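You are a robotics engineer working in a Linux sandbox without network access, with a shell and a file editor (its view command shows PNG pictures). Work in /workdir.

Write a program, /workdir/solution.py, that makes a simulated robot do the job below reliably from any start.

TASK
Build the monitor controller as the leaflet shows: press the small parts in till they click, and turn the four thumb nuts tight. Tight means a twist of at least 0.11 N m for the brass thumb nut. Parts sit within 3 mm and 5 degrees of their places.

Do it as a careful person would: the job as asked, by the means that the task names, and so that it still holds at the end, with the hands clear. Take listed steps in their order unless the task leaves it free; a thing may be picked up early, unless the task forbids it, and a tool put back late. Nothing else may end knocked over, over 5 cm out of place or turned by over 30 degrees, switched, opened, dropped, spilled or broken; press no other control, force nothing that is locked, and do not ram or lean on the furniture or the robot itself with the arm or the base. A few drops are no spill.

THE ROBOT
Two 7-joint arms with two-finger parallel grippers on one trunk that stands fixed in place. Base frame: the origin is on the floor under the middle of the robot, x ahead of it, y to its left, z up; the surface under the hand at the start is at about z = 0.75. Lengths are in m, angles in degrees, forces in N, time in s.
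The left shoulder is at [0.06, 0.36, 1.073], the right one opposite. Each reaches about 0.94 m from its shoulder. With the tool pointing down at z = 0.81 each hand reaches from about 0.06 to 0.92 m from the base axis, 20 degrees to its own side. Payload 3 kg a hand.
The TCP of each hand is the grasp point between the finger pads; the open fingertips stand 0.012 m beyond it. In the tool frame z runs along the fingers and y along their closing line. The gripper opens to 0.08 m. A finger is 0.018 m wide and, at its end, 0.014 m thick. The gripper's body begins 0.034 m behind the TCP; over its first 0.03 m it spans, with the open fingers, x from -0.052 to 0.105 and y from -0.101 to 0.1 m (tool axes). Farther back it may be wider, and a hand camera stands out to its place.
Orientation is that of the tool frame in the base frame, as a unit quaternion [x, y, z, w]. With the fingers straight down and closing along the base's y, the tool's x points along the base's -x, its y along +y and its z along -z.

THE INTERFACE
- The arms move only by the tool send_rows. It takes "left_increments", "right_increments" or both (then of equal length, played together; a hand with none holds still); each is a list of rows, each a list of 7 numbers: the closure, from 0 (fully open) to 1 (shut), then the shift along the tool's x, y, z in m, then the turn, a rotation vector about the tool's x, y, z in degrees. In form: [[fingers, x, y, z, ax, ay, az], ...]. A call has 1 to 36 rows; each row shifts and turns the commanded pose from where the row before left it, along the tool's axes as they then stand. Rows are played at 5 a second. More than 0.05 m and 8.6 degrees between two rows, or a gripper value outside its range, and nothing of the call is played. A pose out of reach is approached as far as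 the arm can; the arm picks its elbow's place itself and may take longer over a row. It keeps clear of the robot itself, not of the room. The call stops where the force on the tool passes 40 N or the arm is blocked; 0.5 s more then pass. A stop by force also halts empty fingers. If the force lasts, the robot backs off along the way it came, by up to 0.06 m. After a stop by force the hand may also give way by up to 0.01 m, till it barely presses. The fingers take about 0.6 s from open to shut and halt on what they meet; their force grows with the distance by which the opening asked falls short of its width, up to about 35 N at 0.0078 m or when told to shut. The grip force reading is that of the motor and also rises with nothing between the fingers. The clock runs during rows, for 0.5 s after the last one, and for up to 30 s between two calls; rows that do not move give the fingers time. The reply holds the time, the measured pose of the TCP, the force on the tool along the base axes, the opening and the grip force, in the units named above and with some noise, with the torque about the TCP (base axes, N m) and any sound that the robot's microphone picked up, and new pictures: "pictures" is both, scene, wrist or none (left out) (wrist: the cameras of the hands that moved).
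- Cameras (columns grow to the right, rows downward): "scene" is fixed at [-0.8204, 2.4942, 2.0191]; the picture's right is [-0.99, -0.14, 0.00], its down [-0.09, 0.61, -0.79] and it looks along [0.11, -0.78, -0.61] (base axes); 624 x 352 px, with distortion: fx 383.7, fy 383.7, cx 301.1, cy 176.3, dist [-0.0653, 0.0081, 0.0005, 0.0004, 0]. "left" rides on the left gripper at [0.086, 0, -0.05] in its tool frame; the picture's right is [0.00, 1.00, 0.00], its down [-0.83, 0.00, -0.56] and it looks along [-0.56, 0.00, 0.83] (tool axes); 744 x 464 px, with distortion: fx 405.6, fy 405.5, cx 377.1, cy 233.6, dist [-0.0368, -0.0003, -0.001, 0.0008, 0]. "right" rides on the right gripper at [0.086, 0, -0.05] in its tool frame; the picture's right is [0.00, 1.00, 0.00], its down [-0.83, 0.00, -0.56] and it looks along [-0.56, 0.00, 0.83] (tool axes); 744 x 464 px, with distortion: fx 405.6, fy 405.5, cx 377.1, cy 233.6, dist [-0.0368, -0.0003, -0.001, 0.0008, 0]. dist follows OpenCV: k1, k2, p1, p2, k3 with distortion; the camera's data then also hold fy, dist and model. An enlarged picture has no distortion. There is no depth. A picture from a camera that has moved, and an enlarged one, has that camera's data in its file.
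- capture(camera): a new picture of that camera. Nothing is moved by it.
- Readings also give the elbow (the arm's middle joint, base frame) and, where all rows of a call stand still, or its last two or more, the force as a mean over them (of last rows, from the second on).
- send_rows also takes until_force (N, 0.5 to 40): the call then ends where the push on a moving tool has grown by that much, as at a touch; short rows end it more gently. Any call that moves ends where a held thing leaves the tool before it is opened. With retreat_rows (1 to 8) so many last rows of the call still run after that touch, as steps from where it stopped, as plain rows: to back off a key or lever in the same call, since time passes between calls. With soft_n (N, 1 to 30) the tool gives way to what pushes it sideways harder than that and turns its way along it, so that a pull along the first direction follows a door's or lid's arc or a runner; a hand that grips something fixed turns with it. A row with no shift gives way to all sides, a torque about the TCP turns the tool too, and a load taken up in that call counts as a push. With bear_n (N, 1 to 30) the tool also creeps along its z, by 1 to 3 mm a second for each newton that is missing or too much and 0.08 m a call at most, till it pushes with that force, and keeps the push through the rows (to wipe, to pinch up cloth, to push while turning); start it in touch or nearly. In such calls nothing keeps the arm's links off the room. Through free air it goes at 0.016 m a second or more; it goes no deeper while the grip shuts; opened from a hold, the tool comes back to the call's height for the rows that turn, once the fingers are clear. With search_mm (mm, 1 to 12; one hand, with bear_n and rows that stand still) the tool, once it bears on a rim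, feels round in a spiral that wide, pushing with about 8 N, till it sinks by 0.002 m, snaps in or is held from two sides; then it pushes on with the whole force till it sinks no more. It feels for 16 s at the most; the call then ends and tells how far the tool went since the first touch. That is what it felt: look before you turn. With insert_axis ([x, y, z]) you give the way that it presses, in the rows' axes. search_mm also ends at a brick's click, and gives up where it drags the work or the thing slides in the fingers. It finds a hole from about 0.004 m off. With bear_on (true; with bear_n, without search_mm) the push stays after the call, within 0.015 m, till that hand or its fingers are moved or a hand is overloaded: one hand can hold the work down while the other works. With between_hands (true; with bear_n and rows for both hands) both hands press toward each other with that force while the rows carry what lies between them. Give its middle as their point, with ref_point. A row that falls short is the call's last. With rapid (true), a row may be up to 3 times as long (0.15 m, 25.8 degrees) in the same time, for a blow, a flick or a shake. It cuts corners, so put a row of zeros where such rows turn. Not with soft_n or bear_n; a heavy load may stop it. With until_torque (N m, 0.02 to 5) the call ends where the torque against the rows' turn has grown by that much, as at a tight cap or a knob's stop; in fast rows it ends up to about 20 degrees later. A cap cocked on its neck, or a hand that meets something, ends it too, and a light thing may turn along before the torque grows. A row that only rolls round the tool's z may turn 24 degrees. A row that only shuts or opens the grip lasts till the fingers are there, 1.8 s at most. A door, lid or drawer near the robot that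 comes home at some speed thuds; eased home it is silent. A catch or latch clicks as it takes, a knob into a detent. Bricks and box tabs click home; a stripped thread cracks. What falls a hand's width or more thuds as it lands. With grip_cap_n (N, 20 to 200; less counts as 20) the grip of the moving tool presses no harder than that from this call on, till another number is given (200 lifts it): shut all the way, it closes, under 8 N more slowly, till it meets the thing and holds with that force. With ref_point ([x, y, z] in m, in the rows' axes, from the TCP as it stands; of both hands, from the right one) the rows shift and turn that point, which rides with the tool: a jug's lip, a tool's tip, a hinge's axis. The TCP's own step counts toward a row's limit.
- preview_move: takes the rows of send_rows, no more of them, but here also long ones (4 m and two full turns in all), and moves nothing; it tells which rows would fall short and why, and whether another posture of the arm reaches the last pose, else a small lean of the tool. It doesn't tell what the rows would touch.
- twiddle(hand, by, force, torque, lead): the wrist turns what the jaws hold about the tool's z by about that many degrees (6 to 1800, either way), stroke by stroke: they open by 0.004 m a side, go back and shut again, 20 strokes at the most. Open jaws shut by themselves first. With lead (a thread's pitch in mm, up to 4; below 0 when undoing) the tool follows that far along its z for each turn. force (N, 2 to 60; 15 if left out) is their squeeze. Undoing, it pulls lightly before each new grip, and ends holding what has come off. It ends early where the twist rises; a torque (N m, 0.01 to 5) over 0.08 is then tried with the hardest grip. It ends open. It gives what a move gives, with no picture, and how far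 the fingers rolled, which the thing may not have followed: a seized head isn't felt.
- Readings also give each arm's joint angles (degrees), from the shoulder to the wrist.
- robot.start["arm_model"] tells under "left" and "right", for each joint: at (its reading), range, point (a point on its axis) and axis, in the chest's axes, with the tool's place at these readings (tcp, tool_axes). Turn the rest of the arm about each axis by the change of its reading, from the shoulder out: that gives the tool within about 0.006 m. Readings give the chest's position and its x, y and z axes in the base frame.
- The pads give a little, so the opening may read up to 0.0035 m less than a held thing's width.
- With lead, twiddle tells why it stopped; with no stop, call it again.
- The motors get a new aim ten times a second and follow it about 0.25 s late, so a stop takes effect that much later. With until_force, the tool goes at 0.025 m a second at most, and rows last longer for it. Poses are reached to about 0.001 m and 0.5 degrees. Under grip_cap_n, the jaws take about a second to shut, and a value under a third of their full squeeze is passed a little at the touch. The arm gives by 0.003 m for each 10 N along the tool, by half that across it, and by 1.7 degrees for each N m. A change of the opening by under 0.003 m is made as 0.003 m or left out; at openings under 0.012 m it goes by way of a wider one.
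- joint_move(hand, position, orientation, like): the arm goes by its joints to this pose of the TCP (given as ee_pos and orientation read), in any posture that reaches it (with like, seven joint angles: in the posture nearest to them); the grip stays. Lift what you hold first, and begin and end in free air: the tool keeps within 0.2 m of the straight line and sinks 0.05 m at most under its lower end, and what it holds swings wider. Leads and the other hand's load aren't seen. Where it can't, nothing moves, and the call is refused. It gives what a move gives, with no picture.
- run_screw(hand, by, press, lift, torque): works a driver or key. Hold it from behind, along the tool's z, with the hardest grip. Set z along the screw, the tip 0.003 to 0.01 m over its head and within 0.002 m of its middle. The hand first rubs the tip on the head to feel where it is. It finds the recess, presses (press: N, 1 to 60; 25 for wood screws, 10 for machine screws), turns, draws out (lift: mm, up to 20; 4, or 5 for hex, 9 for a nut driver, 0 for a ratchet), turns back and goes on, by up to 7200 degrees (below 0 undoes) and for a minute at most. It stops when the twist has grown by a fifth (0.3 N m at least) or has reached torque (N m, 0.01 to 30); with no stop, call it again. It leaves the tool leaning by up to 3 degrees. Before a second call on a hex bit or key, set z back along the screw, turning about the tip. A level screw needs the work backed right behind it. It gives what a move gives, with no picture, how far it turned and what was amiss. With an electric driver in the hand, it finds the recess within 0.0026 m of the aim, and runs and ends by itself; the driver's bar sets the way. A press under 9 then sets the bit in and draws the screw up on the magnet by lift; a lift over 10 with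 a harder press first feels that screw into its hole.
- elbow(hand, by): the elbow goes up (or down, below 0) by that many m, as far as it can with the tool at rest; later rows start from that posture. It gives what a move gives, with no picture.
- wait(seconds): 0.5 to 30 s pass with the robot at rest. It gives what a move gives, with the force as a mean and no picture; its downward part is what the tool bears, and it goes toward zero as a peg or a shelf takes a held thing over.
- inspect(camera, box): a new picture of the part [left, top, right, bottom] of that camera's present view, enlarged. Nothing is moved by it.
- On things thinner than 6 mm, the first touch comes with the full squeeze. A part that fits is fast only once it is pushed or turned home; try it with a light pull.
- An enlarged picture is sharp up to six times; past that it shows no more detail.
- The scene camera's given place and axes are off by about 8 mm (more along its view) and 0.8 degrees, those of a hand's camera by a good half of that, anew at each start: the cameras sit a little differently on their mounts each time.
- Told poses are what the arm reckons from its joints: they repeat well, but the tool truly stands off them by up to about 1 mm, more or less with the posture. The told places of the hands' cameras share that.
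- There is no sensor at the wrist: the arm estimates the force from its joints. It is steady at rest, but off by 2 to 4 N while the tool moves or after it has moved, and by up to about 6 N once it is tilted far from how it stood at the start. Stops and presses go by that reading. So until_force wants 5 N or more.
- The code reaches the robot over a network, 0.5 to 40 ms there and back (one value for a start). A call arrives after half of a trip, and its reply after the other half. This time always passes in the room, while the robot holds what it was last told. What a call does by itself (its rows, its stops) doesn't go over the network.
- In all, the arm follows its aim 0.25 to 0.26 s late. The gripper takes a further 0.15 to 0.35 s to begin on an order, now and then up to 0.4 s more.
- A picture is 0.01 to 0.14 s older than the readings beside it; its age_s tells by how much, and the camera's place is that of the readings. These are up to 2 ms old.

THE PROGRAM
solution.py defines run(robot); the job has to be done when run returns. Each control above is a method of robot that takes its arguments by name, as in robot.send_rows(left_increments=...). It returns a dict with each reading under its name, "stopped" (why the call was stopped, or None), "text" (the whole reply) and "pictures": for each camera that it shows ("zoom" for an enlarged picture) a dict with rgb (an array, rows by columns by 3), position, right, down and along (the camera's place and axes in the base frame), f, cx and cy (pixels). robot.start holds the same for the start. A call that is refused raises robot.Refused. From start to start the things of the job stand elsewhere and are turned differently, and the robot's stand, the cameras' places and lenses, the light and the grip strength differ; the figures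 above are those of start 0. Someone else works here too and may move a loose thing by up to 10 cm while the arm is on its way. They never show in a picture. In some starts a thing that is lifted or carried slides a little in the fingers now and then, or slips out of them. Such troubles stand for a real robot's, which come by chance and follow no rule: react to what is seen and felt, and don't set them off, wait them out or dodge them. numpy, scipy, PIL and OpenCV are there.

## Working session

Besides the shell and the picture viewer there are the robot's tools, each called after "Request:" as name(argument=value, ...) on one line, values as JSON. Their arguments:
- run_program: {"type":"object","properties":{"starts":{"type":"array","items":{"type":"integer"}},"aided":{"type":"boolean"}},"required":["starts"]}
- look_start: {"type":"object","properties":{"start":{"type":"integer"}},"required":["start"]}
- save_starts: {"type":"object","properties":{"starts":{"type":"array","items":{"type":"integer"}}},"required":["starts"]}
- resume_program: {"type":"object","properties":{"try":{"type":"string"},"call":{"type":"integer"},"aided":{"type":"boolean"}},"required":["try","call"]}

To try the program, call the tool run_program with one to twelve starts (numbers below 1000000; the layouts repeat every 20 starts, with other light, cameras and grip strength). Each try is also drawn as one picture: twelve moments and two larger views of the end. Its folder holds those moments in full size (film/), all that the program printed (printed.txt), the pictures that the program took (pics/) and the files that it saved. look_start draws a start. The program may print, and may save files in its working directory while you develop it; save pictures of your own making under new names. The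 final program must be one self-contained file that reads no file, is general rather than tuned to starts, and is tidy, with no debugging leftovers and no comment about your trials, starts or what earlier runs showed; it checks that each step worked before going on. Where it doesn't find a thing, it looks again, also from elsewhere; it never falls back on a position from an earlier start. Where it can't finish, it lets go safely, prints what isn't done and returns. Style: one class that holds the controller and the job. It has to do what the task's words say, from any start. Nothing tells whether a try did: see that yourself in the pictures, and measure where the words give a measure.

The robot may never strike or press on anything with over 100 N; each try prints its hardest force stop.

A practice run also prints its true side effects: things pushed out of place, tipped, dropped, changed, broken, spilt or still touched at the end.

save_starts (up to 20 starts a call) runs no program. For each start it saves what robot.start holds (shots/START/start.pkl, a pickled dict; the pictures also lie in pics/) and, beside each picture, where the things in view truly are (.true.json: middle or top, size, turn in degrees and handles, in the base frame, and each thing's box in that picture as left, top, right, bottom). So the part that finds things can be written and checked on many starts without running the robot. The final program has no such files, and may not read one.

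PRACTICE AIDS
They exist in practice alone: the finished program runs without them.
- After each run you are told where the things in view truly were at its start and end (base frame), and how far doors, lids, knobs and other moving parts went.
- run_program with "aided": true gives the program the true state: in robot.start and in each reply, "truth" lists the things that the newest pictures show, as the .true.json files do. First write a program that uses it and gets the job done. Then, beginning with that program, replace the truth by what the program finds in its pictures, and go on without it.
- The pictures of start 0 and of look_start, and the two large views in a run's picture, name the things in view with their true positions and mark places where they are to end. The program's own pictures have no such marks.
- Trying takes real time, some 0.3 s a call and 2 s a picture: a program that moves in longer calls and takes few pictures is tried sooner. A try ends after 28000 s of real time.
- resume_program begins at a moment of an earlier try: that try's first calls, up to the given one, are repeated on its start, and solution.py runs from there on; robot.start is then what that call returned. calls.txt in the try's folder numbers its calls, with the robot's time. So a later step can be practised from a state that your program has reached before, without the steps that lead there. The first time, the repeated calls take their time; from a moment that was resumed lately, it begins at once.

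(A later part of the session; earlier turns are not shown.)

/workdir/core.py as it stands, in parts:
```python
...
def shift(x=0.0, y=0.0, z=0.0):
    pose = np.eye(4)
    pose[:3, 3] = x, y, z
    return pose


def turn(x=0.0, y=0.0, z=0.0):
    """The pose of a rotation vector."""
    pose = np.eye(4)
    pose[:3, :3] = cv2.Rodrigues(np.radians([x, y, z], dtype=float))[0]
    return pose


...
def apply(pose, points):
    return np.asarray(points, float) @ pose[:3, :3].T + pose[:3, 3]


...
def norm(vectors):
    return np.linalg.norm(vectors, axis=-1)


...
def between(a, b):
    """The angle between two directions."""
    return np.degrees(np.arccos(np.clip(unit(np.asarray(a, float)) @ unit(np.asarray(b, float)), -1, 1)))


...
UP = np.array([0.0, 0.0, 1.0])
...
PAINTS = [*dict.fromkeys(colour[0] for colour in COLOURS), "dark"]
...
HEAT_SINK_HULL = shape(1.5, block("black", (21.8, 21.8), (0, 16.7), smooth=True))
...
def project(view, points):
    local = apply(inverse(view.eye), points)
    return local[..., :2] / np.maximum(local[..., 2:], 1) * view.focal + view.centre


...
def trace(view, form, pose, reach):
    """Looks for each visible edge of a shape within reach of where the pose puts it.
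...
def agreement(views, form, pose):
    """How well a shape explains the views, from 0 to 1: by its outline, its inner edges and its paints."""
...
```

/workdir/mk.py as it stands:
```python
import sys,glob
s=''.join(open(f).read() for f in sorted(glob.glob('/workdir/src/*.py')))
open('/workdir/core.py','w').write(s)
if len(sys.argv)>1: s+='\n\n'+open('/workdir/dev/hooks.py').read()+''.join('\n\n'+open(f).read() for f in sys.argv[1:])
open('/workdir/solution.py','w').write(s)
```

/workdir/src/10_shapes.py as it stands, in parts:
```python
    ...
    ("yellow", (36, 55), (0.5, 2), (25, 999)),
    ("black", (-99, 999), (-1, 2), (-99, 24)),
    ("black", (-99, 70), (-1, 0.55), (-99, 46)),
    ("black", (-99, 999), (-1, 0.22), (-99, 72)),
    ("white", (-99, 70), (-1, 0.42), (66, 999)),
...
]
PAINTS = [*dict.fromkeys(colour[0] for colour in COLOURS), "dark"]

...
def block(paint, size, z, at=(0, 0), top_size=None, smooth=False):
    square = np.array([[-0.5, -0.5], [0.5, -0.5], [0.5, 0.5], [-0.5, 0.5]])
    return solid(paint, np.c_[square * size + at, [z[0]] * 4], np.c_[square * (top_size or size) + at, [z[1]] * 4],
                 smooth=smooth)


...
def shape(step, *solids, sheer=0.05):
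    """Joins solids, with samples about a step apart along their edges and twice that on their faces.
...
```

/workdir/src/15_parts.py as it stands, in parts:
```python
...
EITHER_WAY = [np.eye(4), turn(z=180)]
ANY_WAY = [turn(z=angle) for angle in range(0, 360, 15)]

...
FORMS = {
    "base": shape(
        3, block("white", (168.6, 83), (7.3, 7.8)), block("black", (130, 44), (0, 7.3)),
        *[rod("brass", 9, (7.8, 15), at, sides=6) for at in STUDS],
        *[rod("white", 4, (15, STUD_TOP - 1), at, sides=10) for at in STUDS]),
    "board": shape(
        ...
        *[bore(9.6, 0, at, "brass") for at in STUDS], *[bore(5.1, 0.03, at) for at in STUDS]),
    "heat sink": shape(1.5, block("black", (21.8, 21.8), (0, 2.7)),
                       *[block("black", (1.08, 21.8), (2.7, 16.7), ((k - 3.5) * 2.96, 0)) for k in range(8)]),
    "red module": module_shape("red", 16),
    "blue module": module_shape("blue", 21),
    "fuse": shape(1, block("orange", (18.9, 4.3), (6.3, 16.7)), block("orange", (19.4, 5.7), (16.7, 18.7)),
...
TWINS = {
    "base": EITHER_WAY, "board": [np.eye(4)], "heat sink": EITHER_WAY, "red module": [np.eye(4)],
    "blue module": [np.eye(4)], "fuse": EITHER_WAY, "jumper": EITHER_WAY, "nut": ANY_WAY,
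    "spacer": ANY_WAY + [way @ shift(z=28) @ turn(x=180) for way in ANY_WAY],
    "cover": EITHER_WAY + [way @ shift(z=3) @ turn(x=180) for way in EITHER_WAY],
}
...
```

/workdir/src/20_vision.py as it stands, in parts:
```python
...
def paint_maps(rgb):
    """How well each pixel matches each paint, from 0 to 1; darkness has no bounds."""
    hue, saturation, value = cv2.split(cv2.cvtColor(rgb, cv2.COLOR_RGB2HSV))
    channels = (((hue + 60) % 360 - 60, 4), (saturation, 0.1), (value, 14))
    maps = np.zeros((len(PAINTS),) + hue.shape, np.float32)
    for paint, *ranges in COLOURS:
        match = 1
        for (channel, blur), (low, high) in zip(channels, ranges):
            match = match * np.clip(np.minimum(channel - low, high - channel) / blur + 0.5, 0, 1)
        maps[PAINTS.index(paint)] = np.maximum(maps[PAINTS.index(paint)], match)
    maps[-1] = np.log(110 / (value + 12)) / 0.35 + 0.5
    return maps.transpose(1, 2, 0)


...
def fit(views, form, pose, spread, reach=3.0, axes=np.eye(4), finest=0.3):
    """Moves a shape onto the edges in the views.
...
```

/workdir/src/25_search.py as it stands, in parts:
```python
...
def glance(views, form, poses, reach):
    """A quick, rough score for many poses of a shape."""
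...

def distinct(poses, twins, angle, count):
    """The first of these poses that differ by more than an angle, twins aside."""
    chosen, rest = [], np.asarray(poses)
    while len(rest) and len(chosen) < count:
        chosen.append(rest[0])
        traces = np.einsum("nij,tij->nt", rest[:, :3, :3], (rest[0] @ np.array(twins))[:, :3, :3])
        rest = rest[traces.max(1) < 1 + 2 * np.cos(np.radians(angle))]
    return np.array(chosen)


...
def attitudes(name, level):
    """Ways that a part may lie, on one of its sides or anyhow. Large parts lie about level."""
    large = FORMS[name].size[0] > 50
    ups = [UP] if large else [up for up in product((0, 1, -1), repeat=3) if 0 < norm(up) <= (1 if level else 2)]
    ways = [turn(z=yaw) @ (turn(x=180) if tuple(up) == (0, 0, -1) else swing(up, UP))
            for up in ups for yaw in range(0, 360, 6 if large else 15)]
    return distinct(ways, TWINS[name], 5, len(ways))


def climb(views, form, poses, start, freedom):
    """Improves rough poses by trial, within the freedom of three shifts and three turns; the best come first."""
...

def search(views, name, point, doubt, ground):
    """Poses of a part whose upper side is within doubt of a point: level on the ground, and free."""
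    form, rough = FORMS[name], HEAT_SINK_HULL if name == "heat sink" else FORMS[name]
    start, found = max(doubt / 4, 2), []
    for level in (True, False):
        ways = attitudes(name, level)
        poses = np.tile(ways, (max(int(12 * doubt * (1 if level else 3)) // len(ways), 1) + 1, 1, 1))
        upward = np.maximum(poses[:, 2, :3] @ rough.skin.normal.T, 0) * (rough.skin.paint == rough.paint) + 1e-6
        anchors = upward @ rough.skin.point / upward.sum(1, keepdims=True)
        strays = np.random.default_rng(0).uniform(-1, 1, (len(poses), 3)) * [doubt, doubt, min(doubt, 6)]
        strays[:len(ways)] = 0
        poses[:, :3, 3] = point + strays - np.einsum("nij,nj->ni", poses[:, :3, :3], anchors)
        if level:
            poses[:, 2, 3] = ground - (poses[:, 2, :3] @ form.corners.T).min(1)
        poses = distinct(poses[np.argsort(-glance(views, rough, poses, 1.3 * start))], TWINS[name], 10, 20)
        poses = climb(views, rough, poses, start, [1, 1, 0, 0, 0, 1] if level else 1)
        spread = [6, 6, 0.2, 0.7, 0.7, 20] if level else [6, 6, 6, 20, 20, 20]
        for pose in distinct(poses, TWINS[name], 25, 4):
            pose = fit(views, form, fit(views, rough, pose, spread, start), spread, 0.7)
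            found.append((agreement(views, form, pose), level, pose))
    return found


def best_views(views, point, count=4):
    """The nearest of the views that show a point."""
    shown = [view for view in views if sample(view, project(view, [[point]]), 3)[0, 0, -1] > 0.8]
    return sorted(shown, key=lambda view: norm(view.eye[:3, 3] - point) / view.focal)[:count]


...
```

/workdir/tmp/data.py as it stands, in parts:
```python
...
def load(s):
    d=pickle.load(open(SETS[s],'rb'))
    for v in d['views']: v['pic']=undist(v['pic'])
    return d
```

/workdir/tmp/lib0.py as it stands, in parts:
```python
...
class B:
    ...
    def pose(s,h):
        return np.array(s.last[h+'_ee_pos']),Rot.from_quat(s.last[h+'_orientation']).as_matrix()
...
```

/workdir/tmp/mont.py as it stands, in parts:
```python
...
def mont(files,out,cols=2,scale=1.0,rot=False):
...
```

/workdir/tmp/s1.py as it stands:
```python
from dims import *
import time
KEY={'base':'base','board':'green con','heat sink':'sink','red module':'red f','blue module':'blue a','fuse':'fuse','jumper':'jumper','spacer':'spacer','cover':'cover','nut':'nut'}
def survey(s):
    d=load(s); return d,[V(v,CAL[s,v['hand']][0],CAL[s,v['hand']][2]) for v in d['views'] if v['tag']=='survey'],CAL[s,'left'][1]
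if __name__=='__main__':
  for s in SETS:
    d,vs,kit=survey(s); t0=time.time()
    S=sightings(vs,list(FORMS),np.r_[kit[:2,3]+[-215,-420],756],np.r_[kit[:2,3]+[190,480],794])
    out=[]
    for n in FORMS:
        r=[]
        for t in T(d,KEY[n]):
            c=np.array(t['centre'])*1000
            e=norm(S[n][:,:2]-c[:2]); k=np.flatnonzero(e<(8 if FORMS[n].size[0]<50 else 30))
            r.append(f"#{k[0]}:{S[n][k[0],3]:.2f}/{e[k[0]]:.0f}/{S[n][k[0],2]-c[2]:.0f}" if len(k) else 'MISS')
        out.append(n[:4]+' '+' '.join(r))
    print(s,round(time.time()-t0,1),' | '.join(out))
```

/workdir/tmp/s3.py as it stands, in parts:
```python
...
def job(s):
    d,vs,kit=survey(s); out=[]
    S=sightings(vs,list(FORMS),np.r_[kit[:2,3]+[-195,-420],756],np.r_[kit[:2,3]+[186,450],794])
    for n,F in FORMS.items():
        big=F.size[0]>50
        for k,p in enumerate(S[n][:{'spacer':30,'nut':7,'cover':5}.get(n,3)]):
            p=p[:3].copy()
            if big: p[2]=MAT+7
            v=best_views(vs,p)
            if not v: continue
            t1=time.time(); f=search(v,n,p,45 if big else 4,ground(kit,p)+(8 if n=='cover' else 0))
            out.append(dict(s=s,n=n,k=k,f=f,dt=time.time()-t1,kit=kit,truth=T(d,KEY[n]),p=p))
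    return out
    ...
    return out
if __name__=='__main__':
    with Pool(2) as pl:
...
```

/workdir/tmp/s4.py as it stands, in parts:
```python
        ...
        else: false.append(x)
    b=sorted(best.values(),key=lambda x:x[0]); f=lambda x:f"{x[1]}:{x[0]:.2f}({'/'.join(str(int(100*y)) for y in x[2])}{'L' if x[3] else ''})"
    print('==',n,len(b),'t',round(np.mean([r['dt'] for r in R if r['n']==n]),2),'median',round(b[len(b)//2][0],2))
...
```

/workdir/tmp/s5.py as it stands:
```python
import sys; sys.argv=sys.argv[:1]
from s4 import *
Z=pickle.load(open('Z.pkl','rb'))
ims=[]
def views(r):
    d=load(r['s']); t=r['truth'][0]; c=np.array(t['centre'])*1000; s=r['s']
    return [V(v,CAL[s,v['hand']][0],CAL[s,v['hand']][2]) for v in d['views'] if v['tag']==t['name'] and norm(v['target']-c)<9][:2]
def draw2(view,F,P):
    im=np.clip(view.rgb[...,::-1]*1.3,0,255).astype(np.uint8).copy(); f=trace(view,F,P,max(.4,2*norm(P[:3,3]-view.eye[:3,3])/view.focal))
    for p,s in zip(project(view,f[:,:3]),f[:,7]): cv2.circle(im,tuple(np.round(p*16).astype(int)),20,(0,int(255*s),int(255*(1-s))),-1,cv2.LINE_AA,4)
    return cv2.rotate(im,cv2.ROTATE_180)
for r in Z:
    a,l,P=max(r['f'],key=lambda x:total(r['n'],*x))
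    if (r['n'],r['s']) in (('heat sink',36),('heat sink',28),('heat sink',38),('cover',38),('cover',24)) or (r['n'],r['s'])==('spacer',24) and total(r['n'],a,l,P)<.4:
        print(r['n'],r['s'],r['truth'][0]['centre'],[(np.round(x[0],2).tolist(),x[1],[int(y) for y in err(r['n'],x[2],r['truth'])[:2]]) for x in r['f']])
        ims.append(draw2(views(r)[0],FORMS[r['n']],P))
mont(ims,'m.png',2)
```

View /workdir/tmp/m.png

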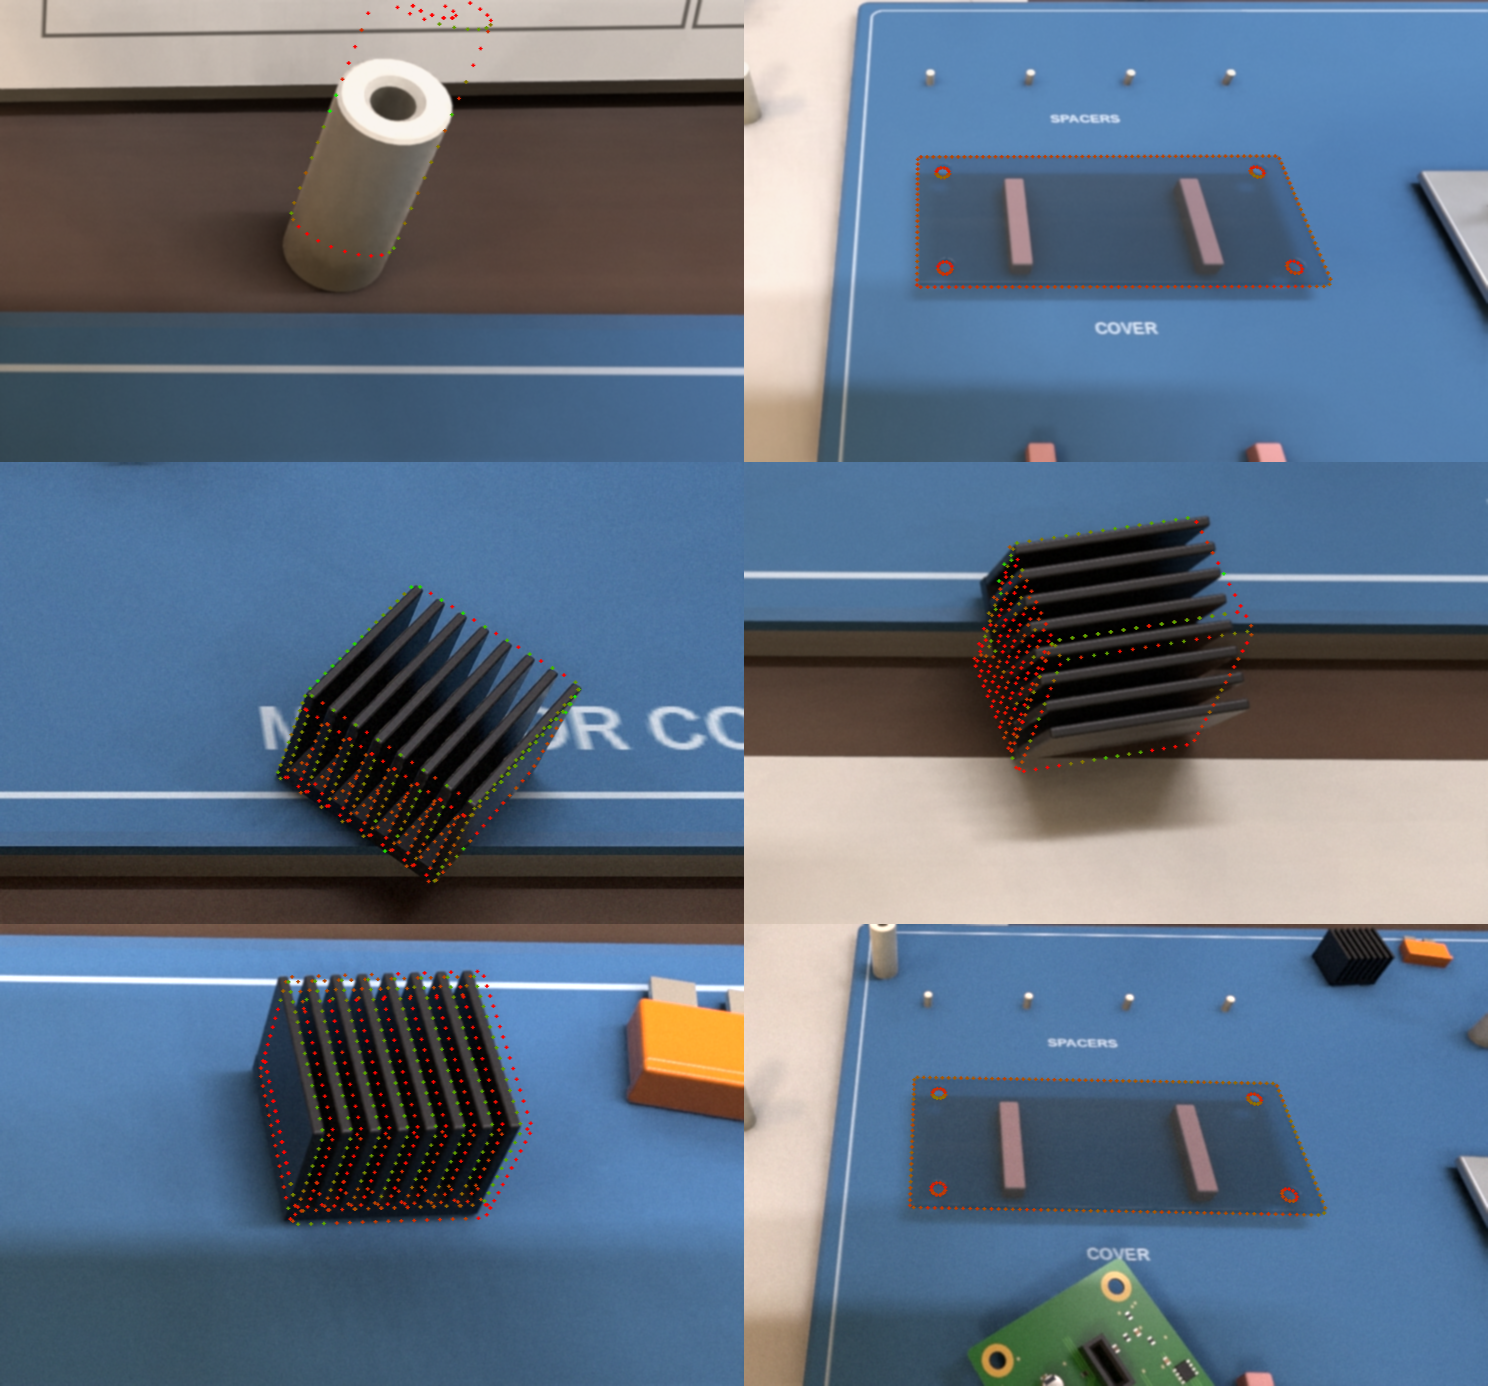

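```bash
cd /workdir && python3 - <<'E'
s=open('src/10_shapes.py').read()
s=s.replace('''COLOURS), "dark"]''','''COLOURS), "light", "dark"]''')
open('src/10_shapes.py','w').write(s)
s=open('src/20_vision.py').read()
s=s.replace('''    maps[-1] = np.log(110 / (value + 12)) / 0.35 + 0.5
''','''    maps[-1] = np.log(110 / (value + 12)) / 0.2 + 0.5
    maps[-2] = 5 - maps[-1]
''').replace("darkness has no bounds","light and dark have no bounds")
open('src/20_vision.py','w').write(s)
s=open('src/15_parts.py').read()
a=s.index('    "heat sink": shape('); b=s.index('    "red module": module')
s=s[:a]+'''    "heat sink": shape(
        1.5, block("black", (21.8, 21.8), (0, 16.7), smooth=True),
        *[block("light", (1.08, 21.86), (2.7, 16.73), ((k - 3.5) * 2.96, 0), smooth=True) for k in range(8)]),
'''+s[b:]
open('src/15_parts.py','w').write(s)
s=open('src/25_search.py').read()
a=s.index('def distinct('); b=s.index('@cache')
s=s[:a]+'''def mismatch(name, poses, pose):
    """About how far the surface of a part at each of some poses lies from where it is at one pose."""
    form, twins = FORMS[name], pose @ np.array(TWINS[name])
    traces = np.einsum("nij,tij->nt", poses[:, :3, :3], twins[:, :3, :3]).max(1)
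    offsets = (poses - pose)[:, :3] @ np.r_[form.middle, 1]
    return norm(offsets) + np.sqrt(np.maximum(3 - traces, 0)) * norm(form.size) / 3


def distinct(name, poses, gap, count):
    """The first of these poses that differ by more than a gap."""
    chosen = []
    while len(poses) and len(chosen) < count:
        chosen.append(poses[0])
        poses = poses[mismatch(name, poses, poses[0]) > gap]
    return np.array(chosen)


'''+s[b:]
s=s.replace('''    return distinct(ways, TWINS[name], 5, len(ways))''','''    return distinct(name, np.array(ways) @ shift(*-FORMS[name].middle), 1, len(ways))''')
s=s.replace("distinct(poses[np.argsort(-glance(views, rough, poses, 1.3 * start))], TWINS[name], 10, 20)","distinct(name, poses[np.argsort(-glance(views, rough, poses, 1.3 * start))], start, 24)")
s=s.replace("for pose in distinct(poses, TWINS[name], 25, 4):","for pose in distinct(name, poses, 3, 5):")
s=s.replace("fit(views, rough, pose, spread, start)","fit(views, rough, pose, spread, 2)")
open('src/25_search.py','w').write(s)
E
python3 mk.py; cd tmp; export OMP_NUM_THREADS=1 OPENBLAS_NUM_THREADS=1; time python3 s3.py z && python3 s4.py Z.pkl; python3 s5.py
```

```text
== base 10 t 0.72 median 0.72
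 true 36:0.63(46/34/98L) 38:0.69(60/38/98) 20:0.69(54/41/98L)
== board 10 t 1.01 median 0.67
 true 30:0.62(52/50/79) 36:0.62(52/51/80) 23:0.64(54/54/80)
== heat sink 10 t 0.46 median 0.57
 true 36:0.36(22/24/63L)[e2,a65] 24:0.46(30/51/77)[e1,a42] 38:0.49(34/62/69)[e2,a180] 28:0.51(41/46/63L)[e1,a180]
== red module 10 t 0.5 median 0.77
 true 36:0.71(59/51/89L) 30:0.72(64/55/79L) 23:0.73(63/52/89L)
== blue module 10 t 0.55 median 0.69
 true 30:0.56(37/49/89)[e3,a1] 38:0.64(42/56/92L) 22:0.67(47/62/90L)
== fuse 10 t 0.51 median 0.72
 true 24:0.60(50/34/78L) 23:0.61(58/23/95) 38:0.61(45/37/91L)
== jumper 10 t 0.42 median 0.72
 true 26:0.62(54/49/88)[e0,a115] 23:0.66(55/52/87) 36:0.69(59/49/92) 21:0.69(54/47/94L)[e1,a7]
== spacer 40 t 0.36 median 0.75
 true 30:0.33(2/5/96L)[e8,a0] 38:0.46(12/48/96L) 24:0.48(11/58/95L)
== cover 10 t 0.41 median 0.45
 true 24:0.37(22/0/73L) 38:0.42(32/0/84) 36:0.43(30/0/80L)
== nut 40 t 0.38 median 0.72
 true 38:0.53(32/45/90L) 36:0.60(55/29/84L) 30:0.64(47/60/90)
cover 24 [0.716, 0.16, 0.767] [([0.23, 0.0, 0.73], True, [0, 0]), ([0.23, 0.0, 0.73], True, [0, 0]), ([0.12, 0.0, 0.69], True, [7, 0]), ([0.12, 0.0, 0.73], True, [4, 0]), ([0.1, 0.0, 0.75], True, [5, 0]), ([0.23, 0.0, 0.74], False, [0, 0]), ([0.12, 0.0, 0.83], False, [13, 0]), ([0.12, 0.0, 0.81], False, [6, 5]), ([0.11, 0.0, 0.82], False, [6, 3]), ([0.17, 0.0, 0.77], False, [10, 2])]
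heat sink 28 [0.348, 0.036, 0.766] [([0.34, 0.07, 0.57], True, [1, 89]), ([0.42, 0.46, 0.63], True, [1, 179]), ([0.31, 0.06, 0.65], True, [1, 179]), ([0.22, 0.22, 0.66], True, [3, 119]), ([0.21, 0.18, 0.68], True, [3, 116]), ([0.42, 0.46, 0.63], False, [1, 179]), ([0.33, 0.17, 0.57], False, [4, 114]), ([0.36, 0.29, 0.64], False, [4, 81]), ([0.27, 0.17, 0.59], False, [1, 120]), ([0.2, 0.27, 0.56], False, [2, 67])]
heat sink 36 [0.53, 0.207, 0.763] [([0.22, 0.24, 0.63], True, [2, 65]), ([0.22, 0.12, 0.72], True, [2, 64]), ([0.21, 0.1, 0.71], True, [2, 64]), ([0.19, 0.12, 0.63], True, [2, 65]), ([0.21, 0.09, 0.7], True, [2, 64]), ([0.19, 0.12, 0.65], False, [1, 67]), ([0.2, 0.1, 0.72], False, [0, 63]), ([0.21, 0.24, 0.75], False, [1, 56]), ([0.22, 0.17, 0.73], False, [5, 73]), ([0.28, 0.08, 0.64], False, [2, 69])]
heat sink 38 [0.728, 0.166, 0.766] [([0.23, 0.42, 0.69], True, [1, 179]), ([0.22, 0.05, 0.59], True, [1, 179]), ([0.2, 0.06, 0.55], True, [1, 89]), ([0.22, 0.45, 0.63], True, [1, 0]), ([0.21, 0.18, 0.57], True, [2, 119]), ([0.34, 0.63, 0.69], False, [1, 179]), ([0.19, 0.15, 0.64], False, [4, 106]), ([0.18, 0.05, 0.59], False, [4, 125]), ([0.3, 0.05, 0.56], False, [1, 89]), ([0.18, 0.25, 0.59], False, [4, 93])]
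cover 38 [0.621, 0.303, 0.767] [([0.28, 0.0, 0.84], True, [0, 0]), ([0.18, 0.0, 0.78], True, [7, 0]), ([0.28, 0.0, 0.84], True, [0, 0]), ([0.1, 0.0, 0.8], True, [10, 0]), ([0.11, 0.0, 0.85], True, [2, 2]), ([0.33, 0.0, 0.85], False, [2, 0]), ([0.33, 0.0, 0.85], False, [2, 0]), ([0.15, 0.0, 0.89], False, [6, 5]), ([0.33, 0.0, 0.85], False, [2, 0]), ([0.13, 0.0, 0.88], False, [7, 5])]
real	0m52.580s
user	1m27.147s
sys	0m1.219s
```

```bash
cd /workdir/tmp && cat > s6.py <<'E'
import sys; sys.argv=sys.argv[:1]
from s4 import *
def draw2(view,F,P):
    im=np.clip(view.rgb[...,::-1]*1.3,0,255).astype(np.uint8).copy(); f=trace(view,F,P,max(.4,2*norm(P[:3,3]-view.eye[:3,3])/view.focal))
    for p,s in zip(project(view,f[:,:3]),f[:,7]): cv2.circle(im,tuple(np.round(p*16).astype(int)),20,(0,int(255*s),int(255*(1-s))),-1,cv2.LINE_AA,4)
    return cv2.rotate(im,cv2.ROTATE_180)
if __name__=='__main__':
  F=FORMS['heat sink']; ims=[]
  for s in (28,38,36,24):
    d=load(s); t=T(d,'sink')[0]; c=np.array(t['centre'])*1000
    vs=[V(v,CAL[s,v['hand']][0],CAL[s,v['hand']][2]) for v in d['views'] if v['tag']==t['name']]
    best=None
    for az in (range(0,360,30) if t['tilt'] else [0]):
      for dy in ((-15,0,15) if t['tilt'] else [0]):
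        P=shift(*c)@turn(z=az)@turn(x=t['tilt'])@turn(z=t['yaw']-az+dy)@shift(z=-8.4)
        P=fit(vs,F,P,[3,3,3,10,10,10],1.0); a=agreement(vs,F,P)
        if best is None or a[:2].sum()>best[0][:2].sum(): best=a,P
    a,P=best; print(s,a.round(2),apply(P,F.middle)-c,between(P[:3,2],UP),t['tilt'],glance(vs,HEAT_SINK_HULL,P[None],1.2))
    ims.append(np.vstack([draw2(vs[0],F,P)[40:424,190:554],cv2.rotate(np.dstack([vs[0].levels[0][...,3+PAINTS.index('black')]*255]*3).astype(np.uint8),cv2.ROTATE_180)[40:424,190:554]]))
  mont(ims,'m.png',4)
E
python3 s6.py
```

```text
28 [0.36 0.66 0.62] [ 0.52260521  0.37192687 -0.05517788] 3.113178687682508 0 [0.73658842]
38 [0.35 0.77 0.66] [-0.04009392  0.6619986  -1.722022  ] 0.415549019924072 0 [0.67724193]
36 [0.31 0.8  0.78] [ 0.71432063 -0.42200086 -0.67010537] 24.697580343693474 25 [0.79430688]
24 [0.46 0.56 0.65] [ 0.09254447 -0.17507599  0.08923859] 31.249501041301247 31 [1.08733838]
```

View /workdir/tmp/m.png

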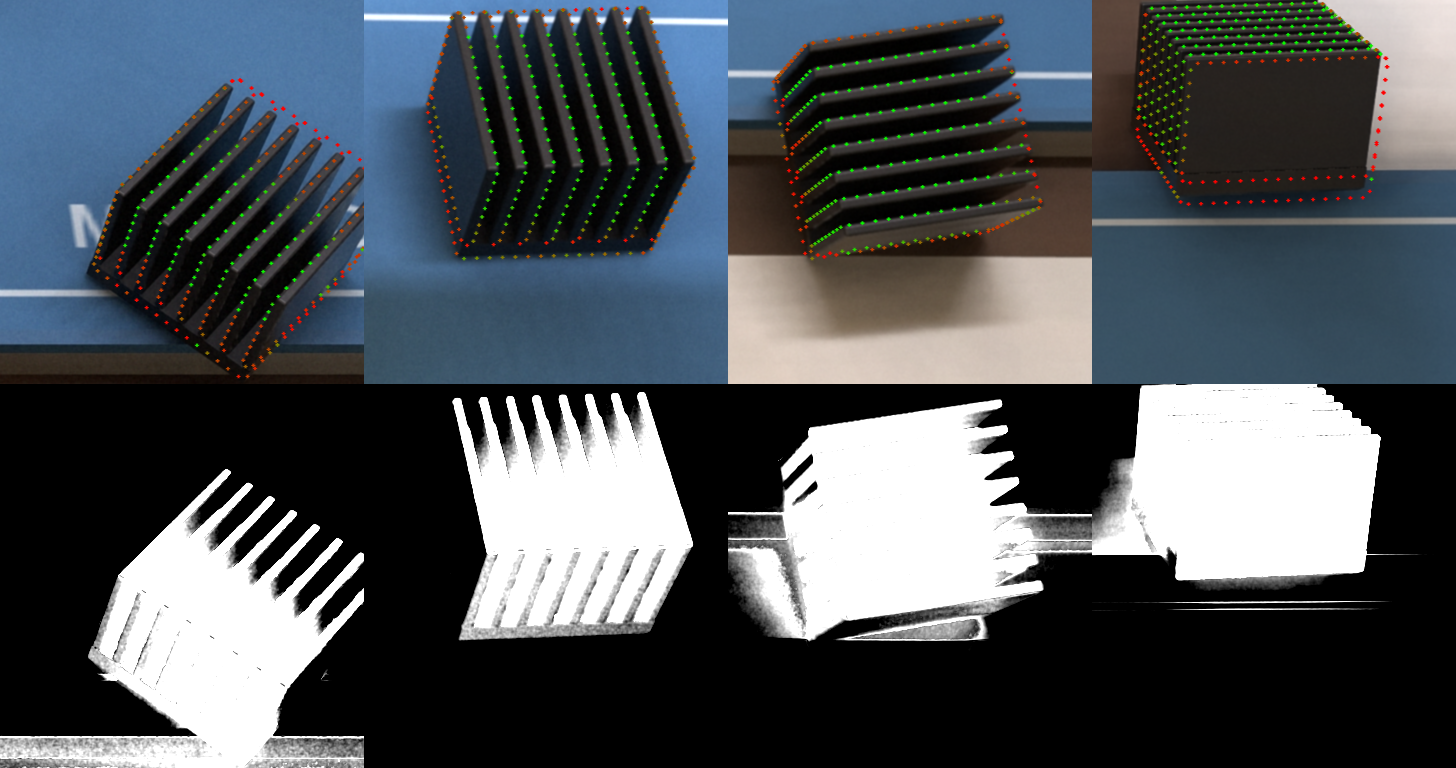

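```bash
cd /workdir && python3 - <<'E'
s=open('src/10_shapes.py').read()
s=s.replace('''    ("black", (-99, 999), (-1, 2), (-99, 24)),
    ("black", (-99, 70), (-1, 0.55), (-99, 46)),
''','''    ("black", (-99, 999), (-1, 2), (-99, 47)),
''')
open('src/10_shapes.py','w').write(s)
s=open('src/15_parts.py').read()
a=s.index('    "heat sink": shape('); b=s.index('    "red module": module')
s=s[:a]+'''    "heat sink": shape(
        1.5, block("black", (21.8, 21.8), (0, 2.7), smooth=True),
        *[block(paint, (1.08, 21.8), z, ((k - 3.5) * 2.96, 0), smooth=True)
          for k in range(8) for paint, z in (("black", (2.7, 16.7)), ("light", (16.7, 16.73)))]),
'''+s[b:]
open('src/15_parts.py','w').write(s)
s=open('src/25_search.py').read()
a=s.index('def search('); b=s.index('def best_views(')
s=s[:a]+'''def grounded(form, poses, ground):
    """The same poses, raised or lowered till they touch a level."""
    poses = np.array(poses)
    poses[..., 2, 3] = ground - (poses[..., 2, :3] @ form.corners.T).min(-1)
    return poses


def search(views, name, point, doubt, ground):
    """Poses of a part whose upper side is within doubt of a point: level on the ground, and free."""
    form, rough = FORMS[name], HEAT_SINK_HULL if name == "heat sink" else FORMS[name]
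    start, found = max(doubt / 4, 2), []
    for level in (True, False):
        ways = attitudes(name, level)
        poses = np.tile(ways, (max(int(12 * doubt * (1 if level else 3)) // len(ways), 1) + 1, 1, 1))
        upward = np.maximum(poses[:, 2, :3] @ rough.skin.normal.T, 0) * (rough.skin.paint == rough.paint) + 1e-6
        anchors = upward @ rough.skin.point / upward.sum(1, keepdims=True)
        strays = np.random.default_rng(0).uniform(-1, 1, (len(poses), 3)) * [doubt, doubt, min(doubt, 6)]
        strays[:len(ways)] = 0
        poses[:, :3, 3] = point + strays - np.einsum("nij,nj->ni", poses[:, :3, :3], anchors)
        poses = grounded(form, poses, ground) if level else poses
        poses = distinct(name, poses[np.argsort(-glance(views, rough, poses, 1.3 * start))], start, 24)
        poses = distinct(name, climb(views, rough, poses, start, [1, 1, 0, 0, 0, 1] if level else 1), 3, 5)
        spread = [6, 6, 0.2, 0.7, 0.7, 20] if level else [6, 6, 6, 20, 20, 20]
        if rough is not form:
            hull = fit(views, rough, poses[0], spread, 2) @ shift(*form.middle)
            poses = distinct(name, hull @ CUBE_WAYS @ shift(*-form.middle), 3, 12)
            poses = grounded(form, poses, ground) if level else poses
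        for pose in poses:
            pose = fit(views, form, fit(views, rough, pose, spread, 2), spread, 0.9)
            found.append((agreement(views, form, pose), level, pose))
    return found


'''+s[b:]
open('src/25_search.py','w').write(s)
s=open('src/15_parts.py').read()
s=s.replace('''ANY_WAY = [''','''CUBE_WAYS = np.array([turn(*way) for way in Rotation.create_group("O").as_rotvec(degrees=True)])
ANY_WAY = [''')
open('src/15_parts.py','w').write(s)
E
python3 mk.py; cd tmp; export OMP_NUM_THREADS=1 OPENBLAS_NUM_THREADS=1; python3 s6.py; sed -i "s/    for n,F in FORMS.items():/    for n,F in FORMS.items():\n        if len(sys.argv)>2 and n not in sys.argv[2:]: continue/" s3.py; sed -i "s/    b=sorted(best/    if not best: continue\n    b=sorted(best/" s4.py; time python3 s3.py sz 'heat sink' && python3 s4.py R.pkl Z.pkl
```

```text
28 [0.44 0.62 0.97] [ 0.54363658  0.79559024 -0.43791878] 0.8279300161047085 0 [0.90608986]
38 [0.13 0.33 0.89] [ 1.04569843  0.16512181 -0.49757012] 0.2768365782461586 0 [0.576996]
36 [0.29 0.56 0.9 ] [ 0.86504084 -0.09471309 -0.85880007] 24.74744993670538 25 [0.7785369]
24 [0.38 0.46 0.88] [ 0.51608606  0.14200967 -0.58886638] 32.01123583661738 31 [0.96710524]
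== heat sink 10 t 1.14 median 0.58
 true 36:0.43(29/17/80L)[e2,a65] 38:0.44(30/13/73L) 24:0.50(37/16/90)
 false 23:0.45(36/31/61L)[-119, 246, 12] 28:0.42(39/30/57)[-77, 179, 6] 26:0.42(36/17/58L)[-82, 225, 11] 24:0.39(28/7/63L)[-136, 102, 9]
== heat sink 10 t 1.45 median 0.64
 true 36:0.47(26/37/89)[e1,a7] 24:0.48(31/28/85)[e2,a14] 38:0.60(40/54/94)
real	0m38.861s
user	1m3.563s
sys	0m1.030s
```

```bash
cd /workdir
python3 - <<'E'
import pickle
st=pickle.load(open('shots/0/start.pkl','rb'))
print([ (j['at'],j['range']) for j in st['arm_model']['right']['joints']] if 'joints' in st['arm_model']['right'] else st['arm_model']['right'])
print([k for k in st])
E
grep -h -i -E "stopped|left the|slip" runs/0*/printed.txt | cut -c1-220 | sort | uniq -c | sort -rn | head -12; sed -n 1,200p src/20_vision.py | grep -n "def fit" -A24 | head -5
```

```text
{'at': [10.52, 13.48, 4.51, 101.63, -1.15, 64.92, 15.37], 'range': [[-164.0, 164.0], [-99.0, 99.0], [-164.0, 164.0], [6.0, 174.0], [-164.0, 164.0], [-33.0, 179.0], [-209.0, 119.0]], 'point': [[0.06, -0.36, 0.0], [0.06, -0.36, 0.0], [0.1324, -0.3465, 0.3073], [0.2099, -0.3256, 0.2881], [0.5794, -0.2255, 0.2001], [0.5794, -0.2255, 0.2001], [0.6642, -0.2021, 0.0931]], 'axis': [[0.0, 0.0, 1.0], [-0.1826, 0.9832, 0.0], [0.2292, 0.0426, 0.9724], [-0.2573, 0.9662, 0.0184], [0.8732, 0.2406, -0.4238], [-0.2656, 0.9641, 0.0001], [0.0001, 0.0002, -1.0]], 'slides': [False, False, False, False, False, False, False], 'tcp': [0.6642, -0.2021, -0.0069], 'tool_axes': [[-1.0, -0.0006, -0.0001], [-0.0006, 1.0, 0.0002], [0.0001, 0.0002, -1.0]]}
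['stopped', 'text', 't', 'left_ee_pos', 'left_orientation', 'left_contact_force', 'left_wrist_torque', 'left_width', 'left_grip_force', 'left_joint angles', 'left_elbow', 'right_ee_pos', 'right_orientation', 'right_contact_force', 'right_wrist_torque', 'right_width', 'right_grip_force', 'right_joint angles', 'right_elbow', 'chest position', 'chest axes', 'pictures', 'arm_model']
      1 {'stopped': None, 'text': 'right hand would fall short: row 1 (row 1: the arm is stretched; short by 0.094 m and 0.0 degrees; no clear posture reaches the last pose from here)', 'right hand would fall short': 'row 1 (row
      1 touch [595.0, 10.4, 796.9] F [-0.1, -0.3, 0.9] T [0.17, 0.12, 0.21] w 21.3 g 25.6 stopped in row 12 (right hand): the force on the tool changed by as much as was asked; the commanded pose now lies on the row's line, as f
      1 touch [594.6, 9.9, 806.2] F [-0.4, 0.0, 0.9] T [0.06, 0.22, 0.05] w 0.0 g 19.8 stopped in row 7 (right hand): the force on the tool changed by as much as was asked; the commanded pose now lies on the row's line, as far a
      1 touch [594.6, 10.4, 805.9] F [-2.8, -0.9, 1.1] T [0.11, -0.18, 0.04] w 0.0 g 19.5 stopped in row 9 (right hand): the force on the tool changed by as much as was asked; the commanded pose now lies on the row's line, as fa
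      1 touch [481.1, 1.0, 769.0] F [-1.8, -0.8, 1.7] T [0.22, 0.09, 0.0] w 80.1 g 0.0 stopped in row 7 (right hand): the force on the tool changed by as much as was asked; the commanded pose now lies on the row's line, as far a
      1 touch 21.2 [0.6003, -0.3298, 0.7617] [-0.001, 1.0, 0.001, -0.001] [1.4, 0.7, -0.4] None 0.0242 0.2 stopped in row 22 (right hand): the force on the tool changed by as much as was asked; the commanded pose now lies on the
      1 stopped in row 7 (right hand): the force on the tool changed by as much as was asked; the commanded pose now lies on the row's line, as far along as the tool got
      1 stopped in row 22 (right hand): the force on the tool changed by as much as was asked; the commanded pose now lies on the row's line, as far along as the tool got
      1 stopped in row 2 (right hand): the force on the tool passed its limit at 40 N (the readings are from after the stop); the commanded pose is now the measured one
      1 press15 [595.4, 10.2, 806.1] F [-0.2, -0.7, 1.8] T [0.14, 0.29, -0.06] w 0.0 g 19.9 stopped in row 9 (right hand): the force on the tool changed by as much as was asked; the commanded pose now lies on the row's line, as 
      1 hover [512.9, 19.1, 993.0] F [-1.5, 3.2, 3.1] T [-0.36, -0.22, -0.11] w 4.9 g 42.2 stopped in row 1 (right hand): the arm was blocked (hand on the other arm); the commanded pose is now the measured one []
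      1 down2 [592.1, -2.4, 780.8] F [2.1, 3.7, 1.0] T [-0.08, -0.03, -0.03] w 57.5 g 20.2 stopped in row 3 (right hand): the force on the tool changed by as much as was asked; the commanded pose now lies on the row's line, as f
97:def fit(views, form, pose, spread, reach=3.0, axes=np.eye(4), finest=0.3):
98-    """Moves a shape onto the edges in the views.
99-
100-    spread is how far the first pose may be off: three shifts and three turns along the given axes.
101-    """
```

```bash
cd /workdir && cat runs/023_start7/printed.txt | cut -c1-420 | tail -30; tail -12 runs/023_start7/calls.txt | cut -c1-200
```

```text
grip [616.0, 260.2, 772.8] F [-1.4, 1.3, 1.4] T [-0.26, -0.17, 0.08] w 57.5 g 20.6  []
  short left [592.0, -1.0, 859.7] 2.12 None
hover [591.8, -1.2, 824.7] F [-2.9, 0.5, 0.5] T [-0.23, -0.35, 0.04] w 57.5 g 19.8  []
[('ler base', [592, -1, 784], -91.0, 0), ('ar cover', [592, -2, 818], -91.0, 0)]
down [592.6, -1.4, 809.4] F [-2.7, -0.2, 2.8] T [-0.11, -0.29, 0.0] w 57.5 g 20.0 stopped in row 7 (left hand): the force on the tool changed by as much as was asked; the commanded pose now lies on the row's line, as far along as the tool got []
  elbow left [-0.059, 0.392, 1.3759]
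grip [535.0, -199.1, 773.9] F [-0.3, -1.9, -0.9] T [0.34, 0.05, 0.05] w 16.4 g 16.9  []
hover [569.2, -63.6, 832.4] F [-0.4, -1.1, 1.2] T [0.21, -0.04, 0.22] w 16.4 g 16.9  []
[('ler base', [592, -1, 784], -91.0, 0), ('ar cover', [593, -2, 803], -91.0, 0), ('humb nut', [568, -64, 821], 24.0, 1)]
down [569.6, -63.5, 825.7] F [-1.3, -1.0, -1.2] T [0.22, -0.2, 0.19] w 16.4 g 17.1 stopped in row 6 (right hand): the force on the tool changed by as much as was asked; the commanded pose now lies on the row's line, as far along as the tool got []
tw [566.3, -62.5, 821.7] F [-1.2, -0.8, -0.8] T [0.16, -0.01, 0.03] w 26.3 g 0.0  []
371.2 ['stops so far: 1, the hardest at 40 N', 'fingers rolled: 720.0', 'strokes: 6']
[('ler base', [590, -1, 784], -92.0, 0), ('ar cover', [589, -2, 803], -92.0, 0), ('humb nut', [565, -63, 813], 22.0, 0)]
tw [560.7, -60.1, 819.1] F [-1.5, -0.8, -0.1] T [0.17, 0.03, 0.07] w 26.3 g 0.2  []
435.8 ['stops so far: 1, the hardest at 40 N', 'fingers rolled: 1010.0', 'strokes: 7']
[('ler base', [588, 0, 784], -95.0, 0), ('ar cover', [587, -1, 803], -95.0, 0), ('humb nut', [561, -61, 811], 90.0, 0)]
tw [558.6, -60.4, 817.1] F [-1.4, 0.7, -2.1] T [0.05, 0.03, -0.11] w 26.3 g 0.0 the twist at the wrist rose to the torque asked for []
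485.0 ['stops so far: 1, the hardest at 40 N', 'fingers rolled: 469.0', 'strokes: 5', 'stopped: the twist at the wrist rose to the torque asked for']
[('ler base', [586, 0, 784], -96.0, 0), ('ar cover', [587, 0, 803], -96.0, 0), ('humb nut', [558, -61, 810], -41.0, 0)]
tw [558.5, -60.5, 817.1] F [-0.7, -0.5, -0.9] T [0.04, 0.13, 0.02] w 26.3 g 0.1 the twist at the wrist rose to the torque asked for []
497.4 ['stops so far: 1, the hardest at 40 N', 'fingers rolled: 2.0', 'strokes: 2', 'stopped: the twist at the wrist rose to the torque asked for']
[('ler base', [586, 0, 784], -96.0, 0), ('ar cover', [587, 0, 803], -96.0, 0), ('humb nut', [558, -61, 811], -41.0, 0)]
185 318.4 s send_rows
186 318.5 s inspect
187 320.2 s send_rows
188 320.2 s inspect
189 371.2 s twiddle
190 371.3 s inspect
191 435.8 s twiddle
192 435.8 s inspect
193 485.0 s twiddle
194 485.0 s inspect
195 497.4 s twiddle
196 497.5 s inspect
```

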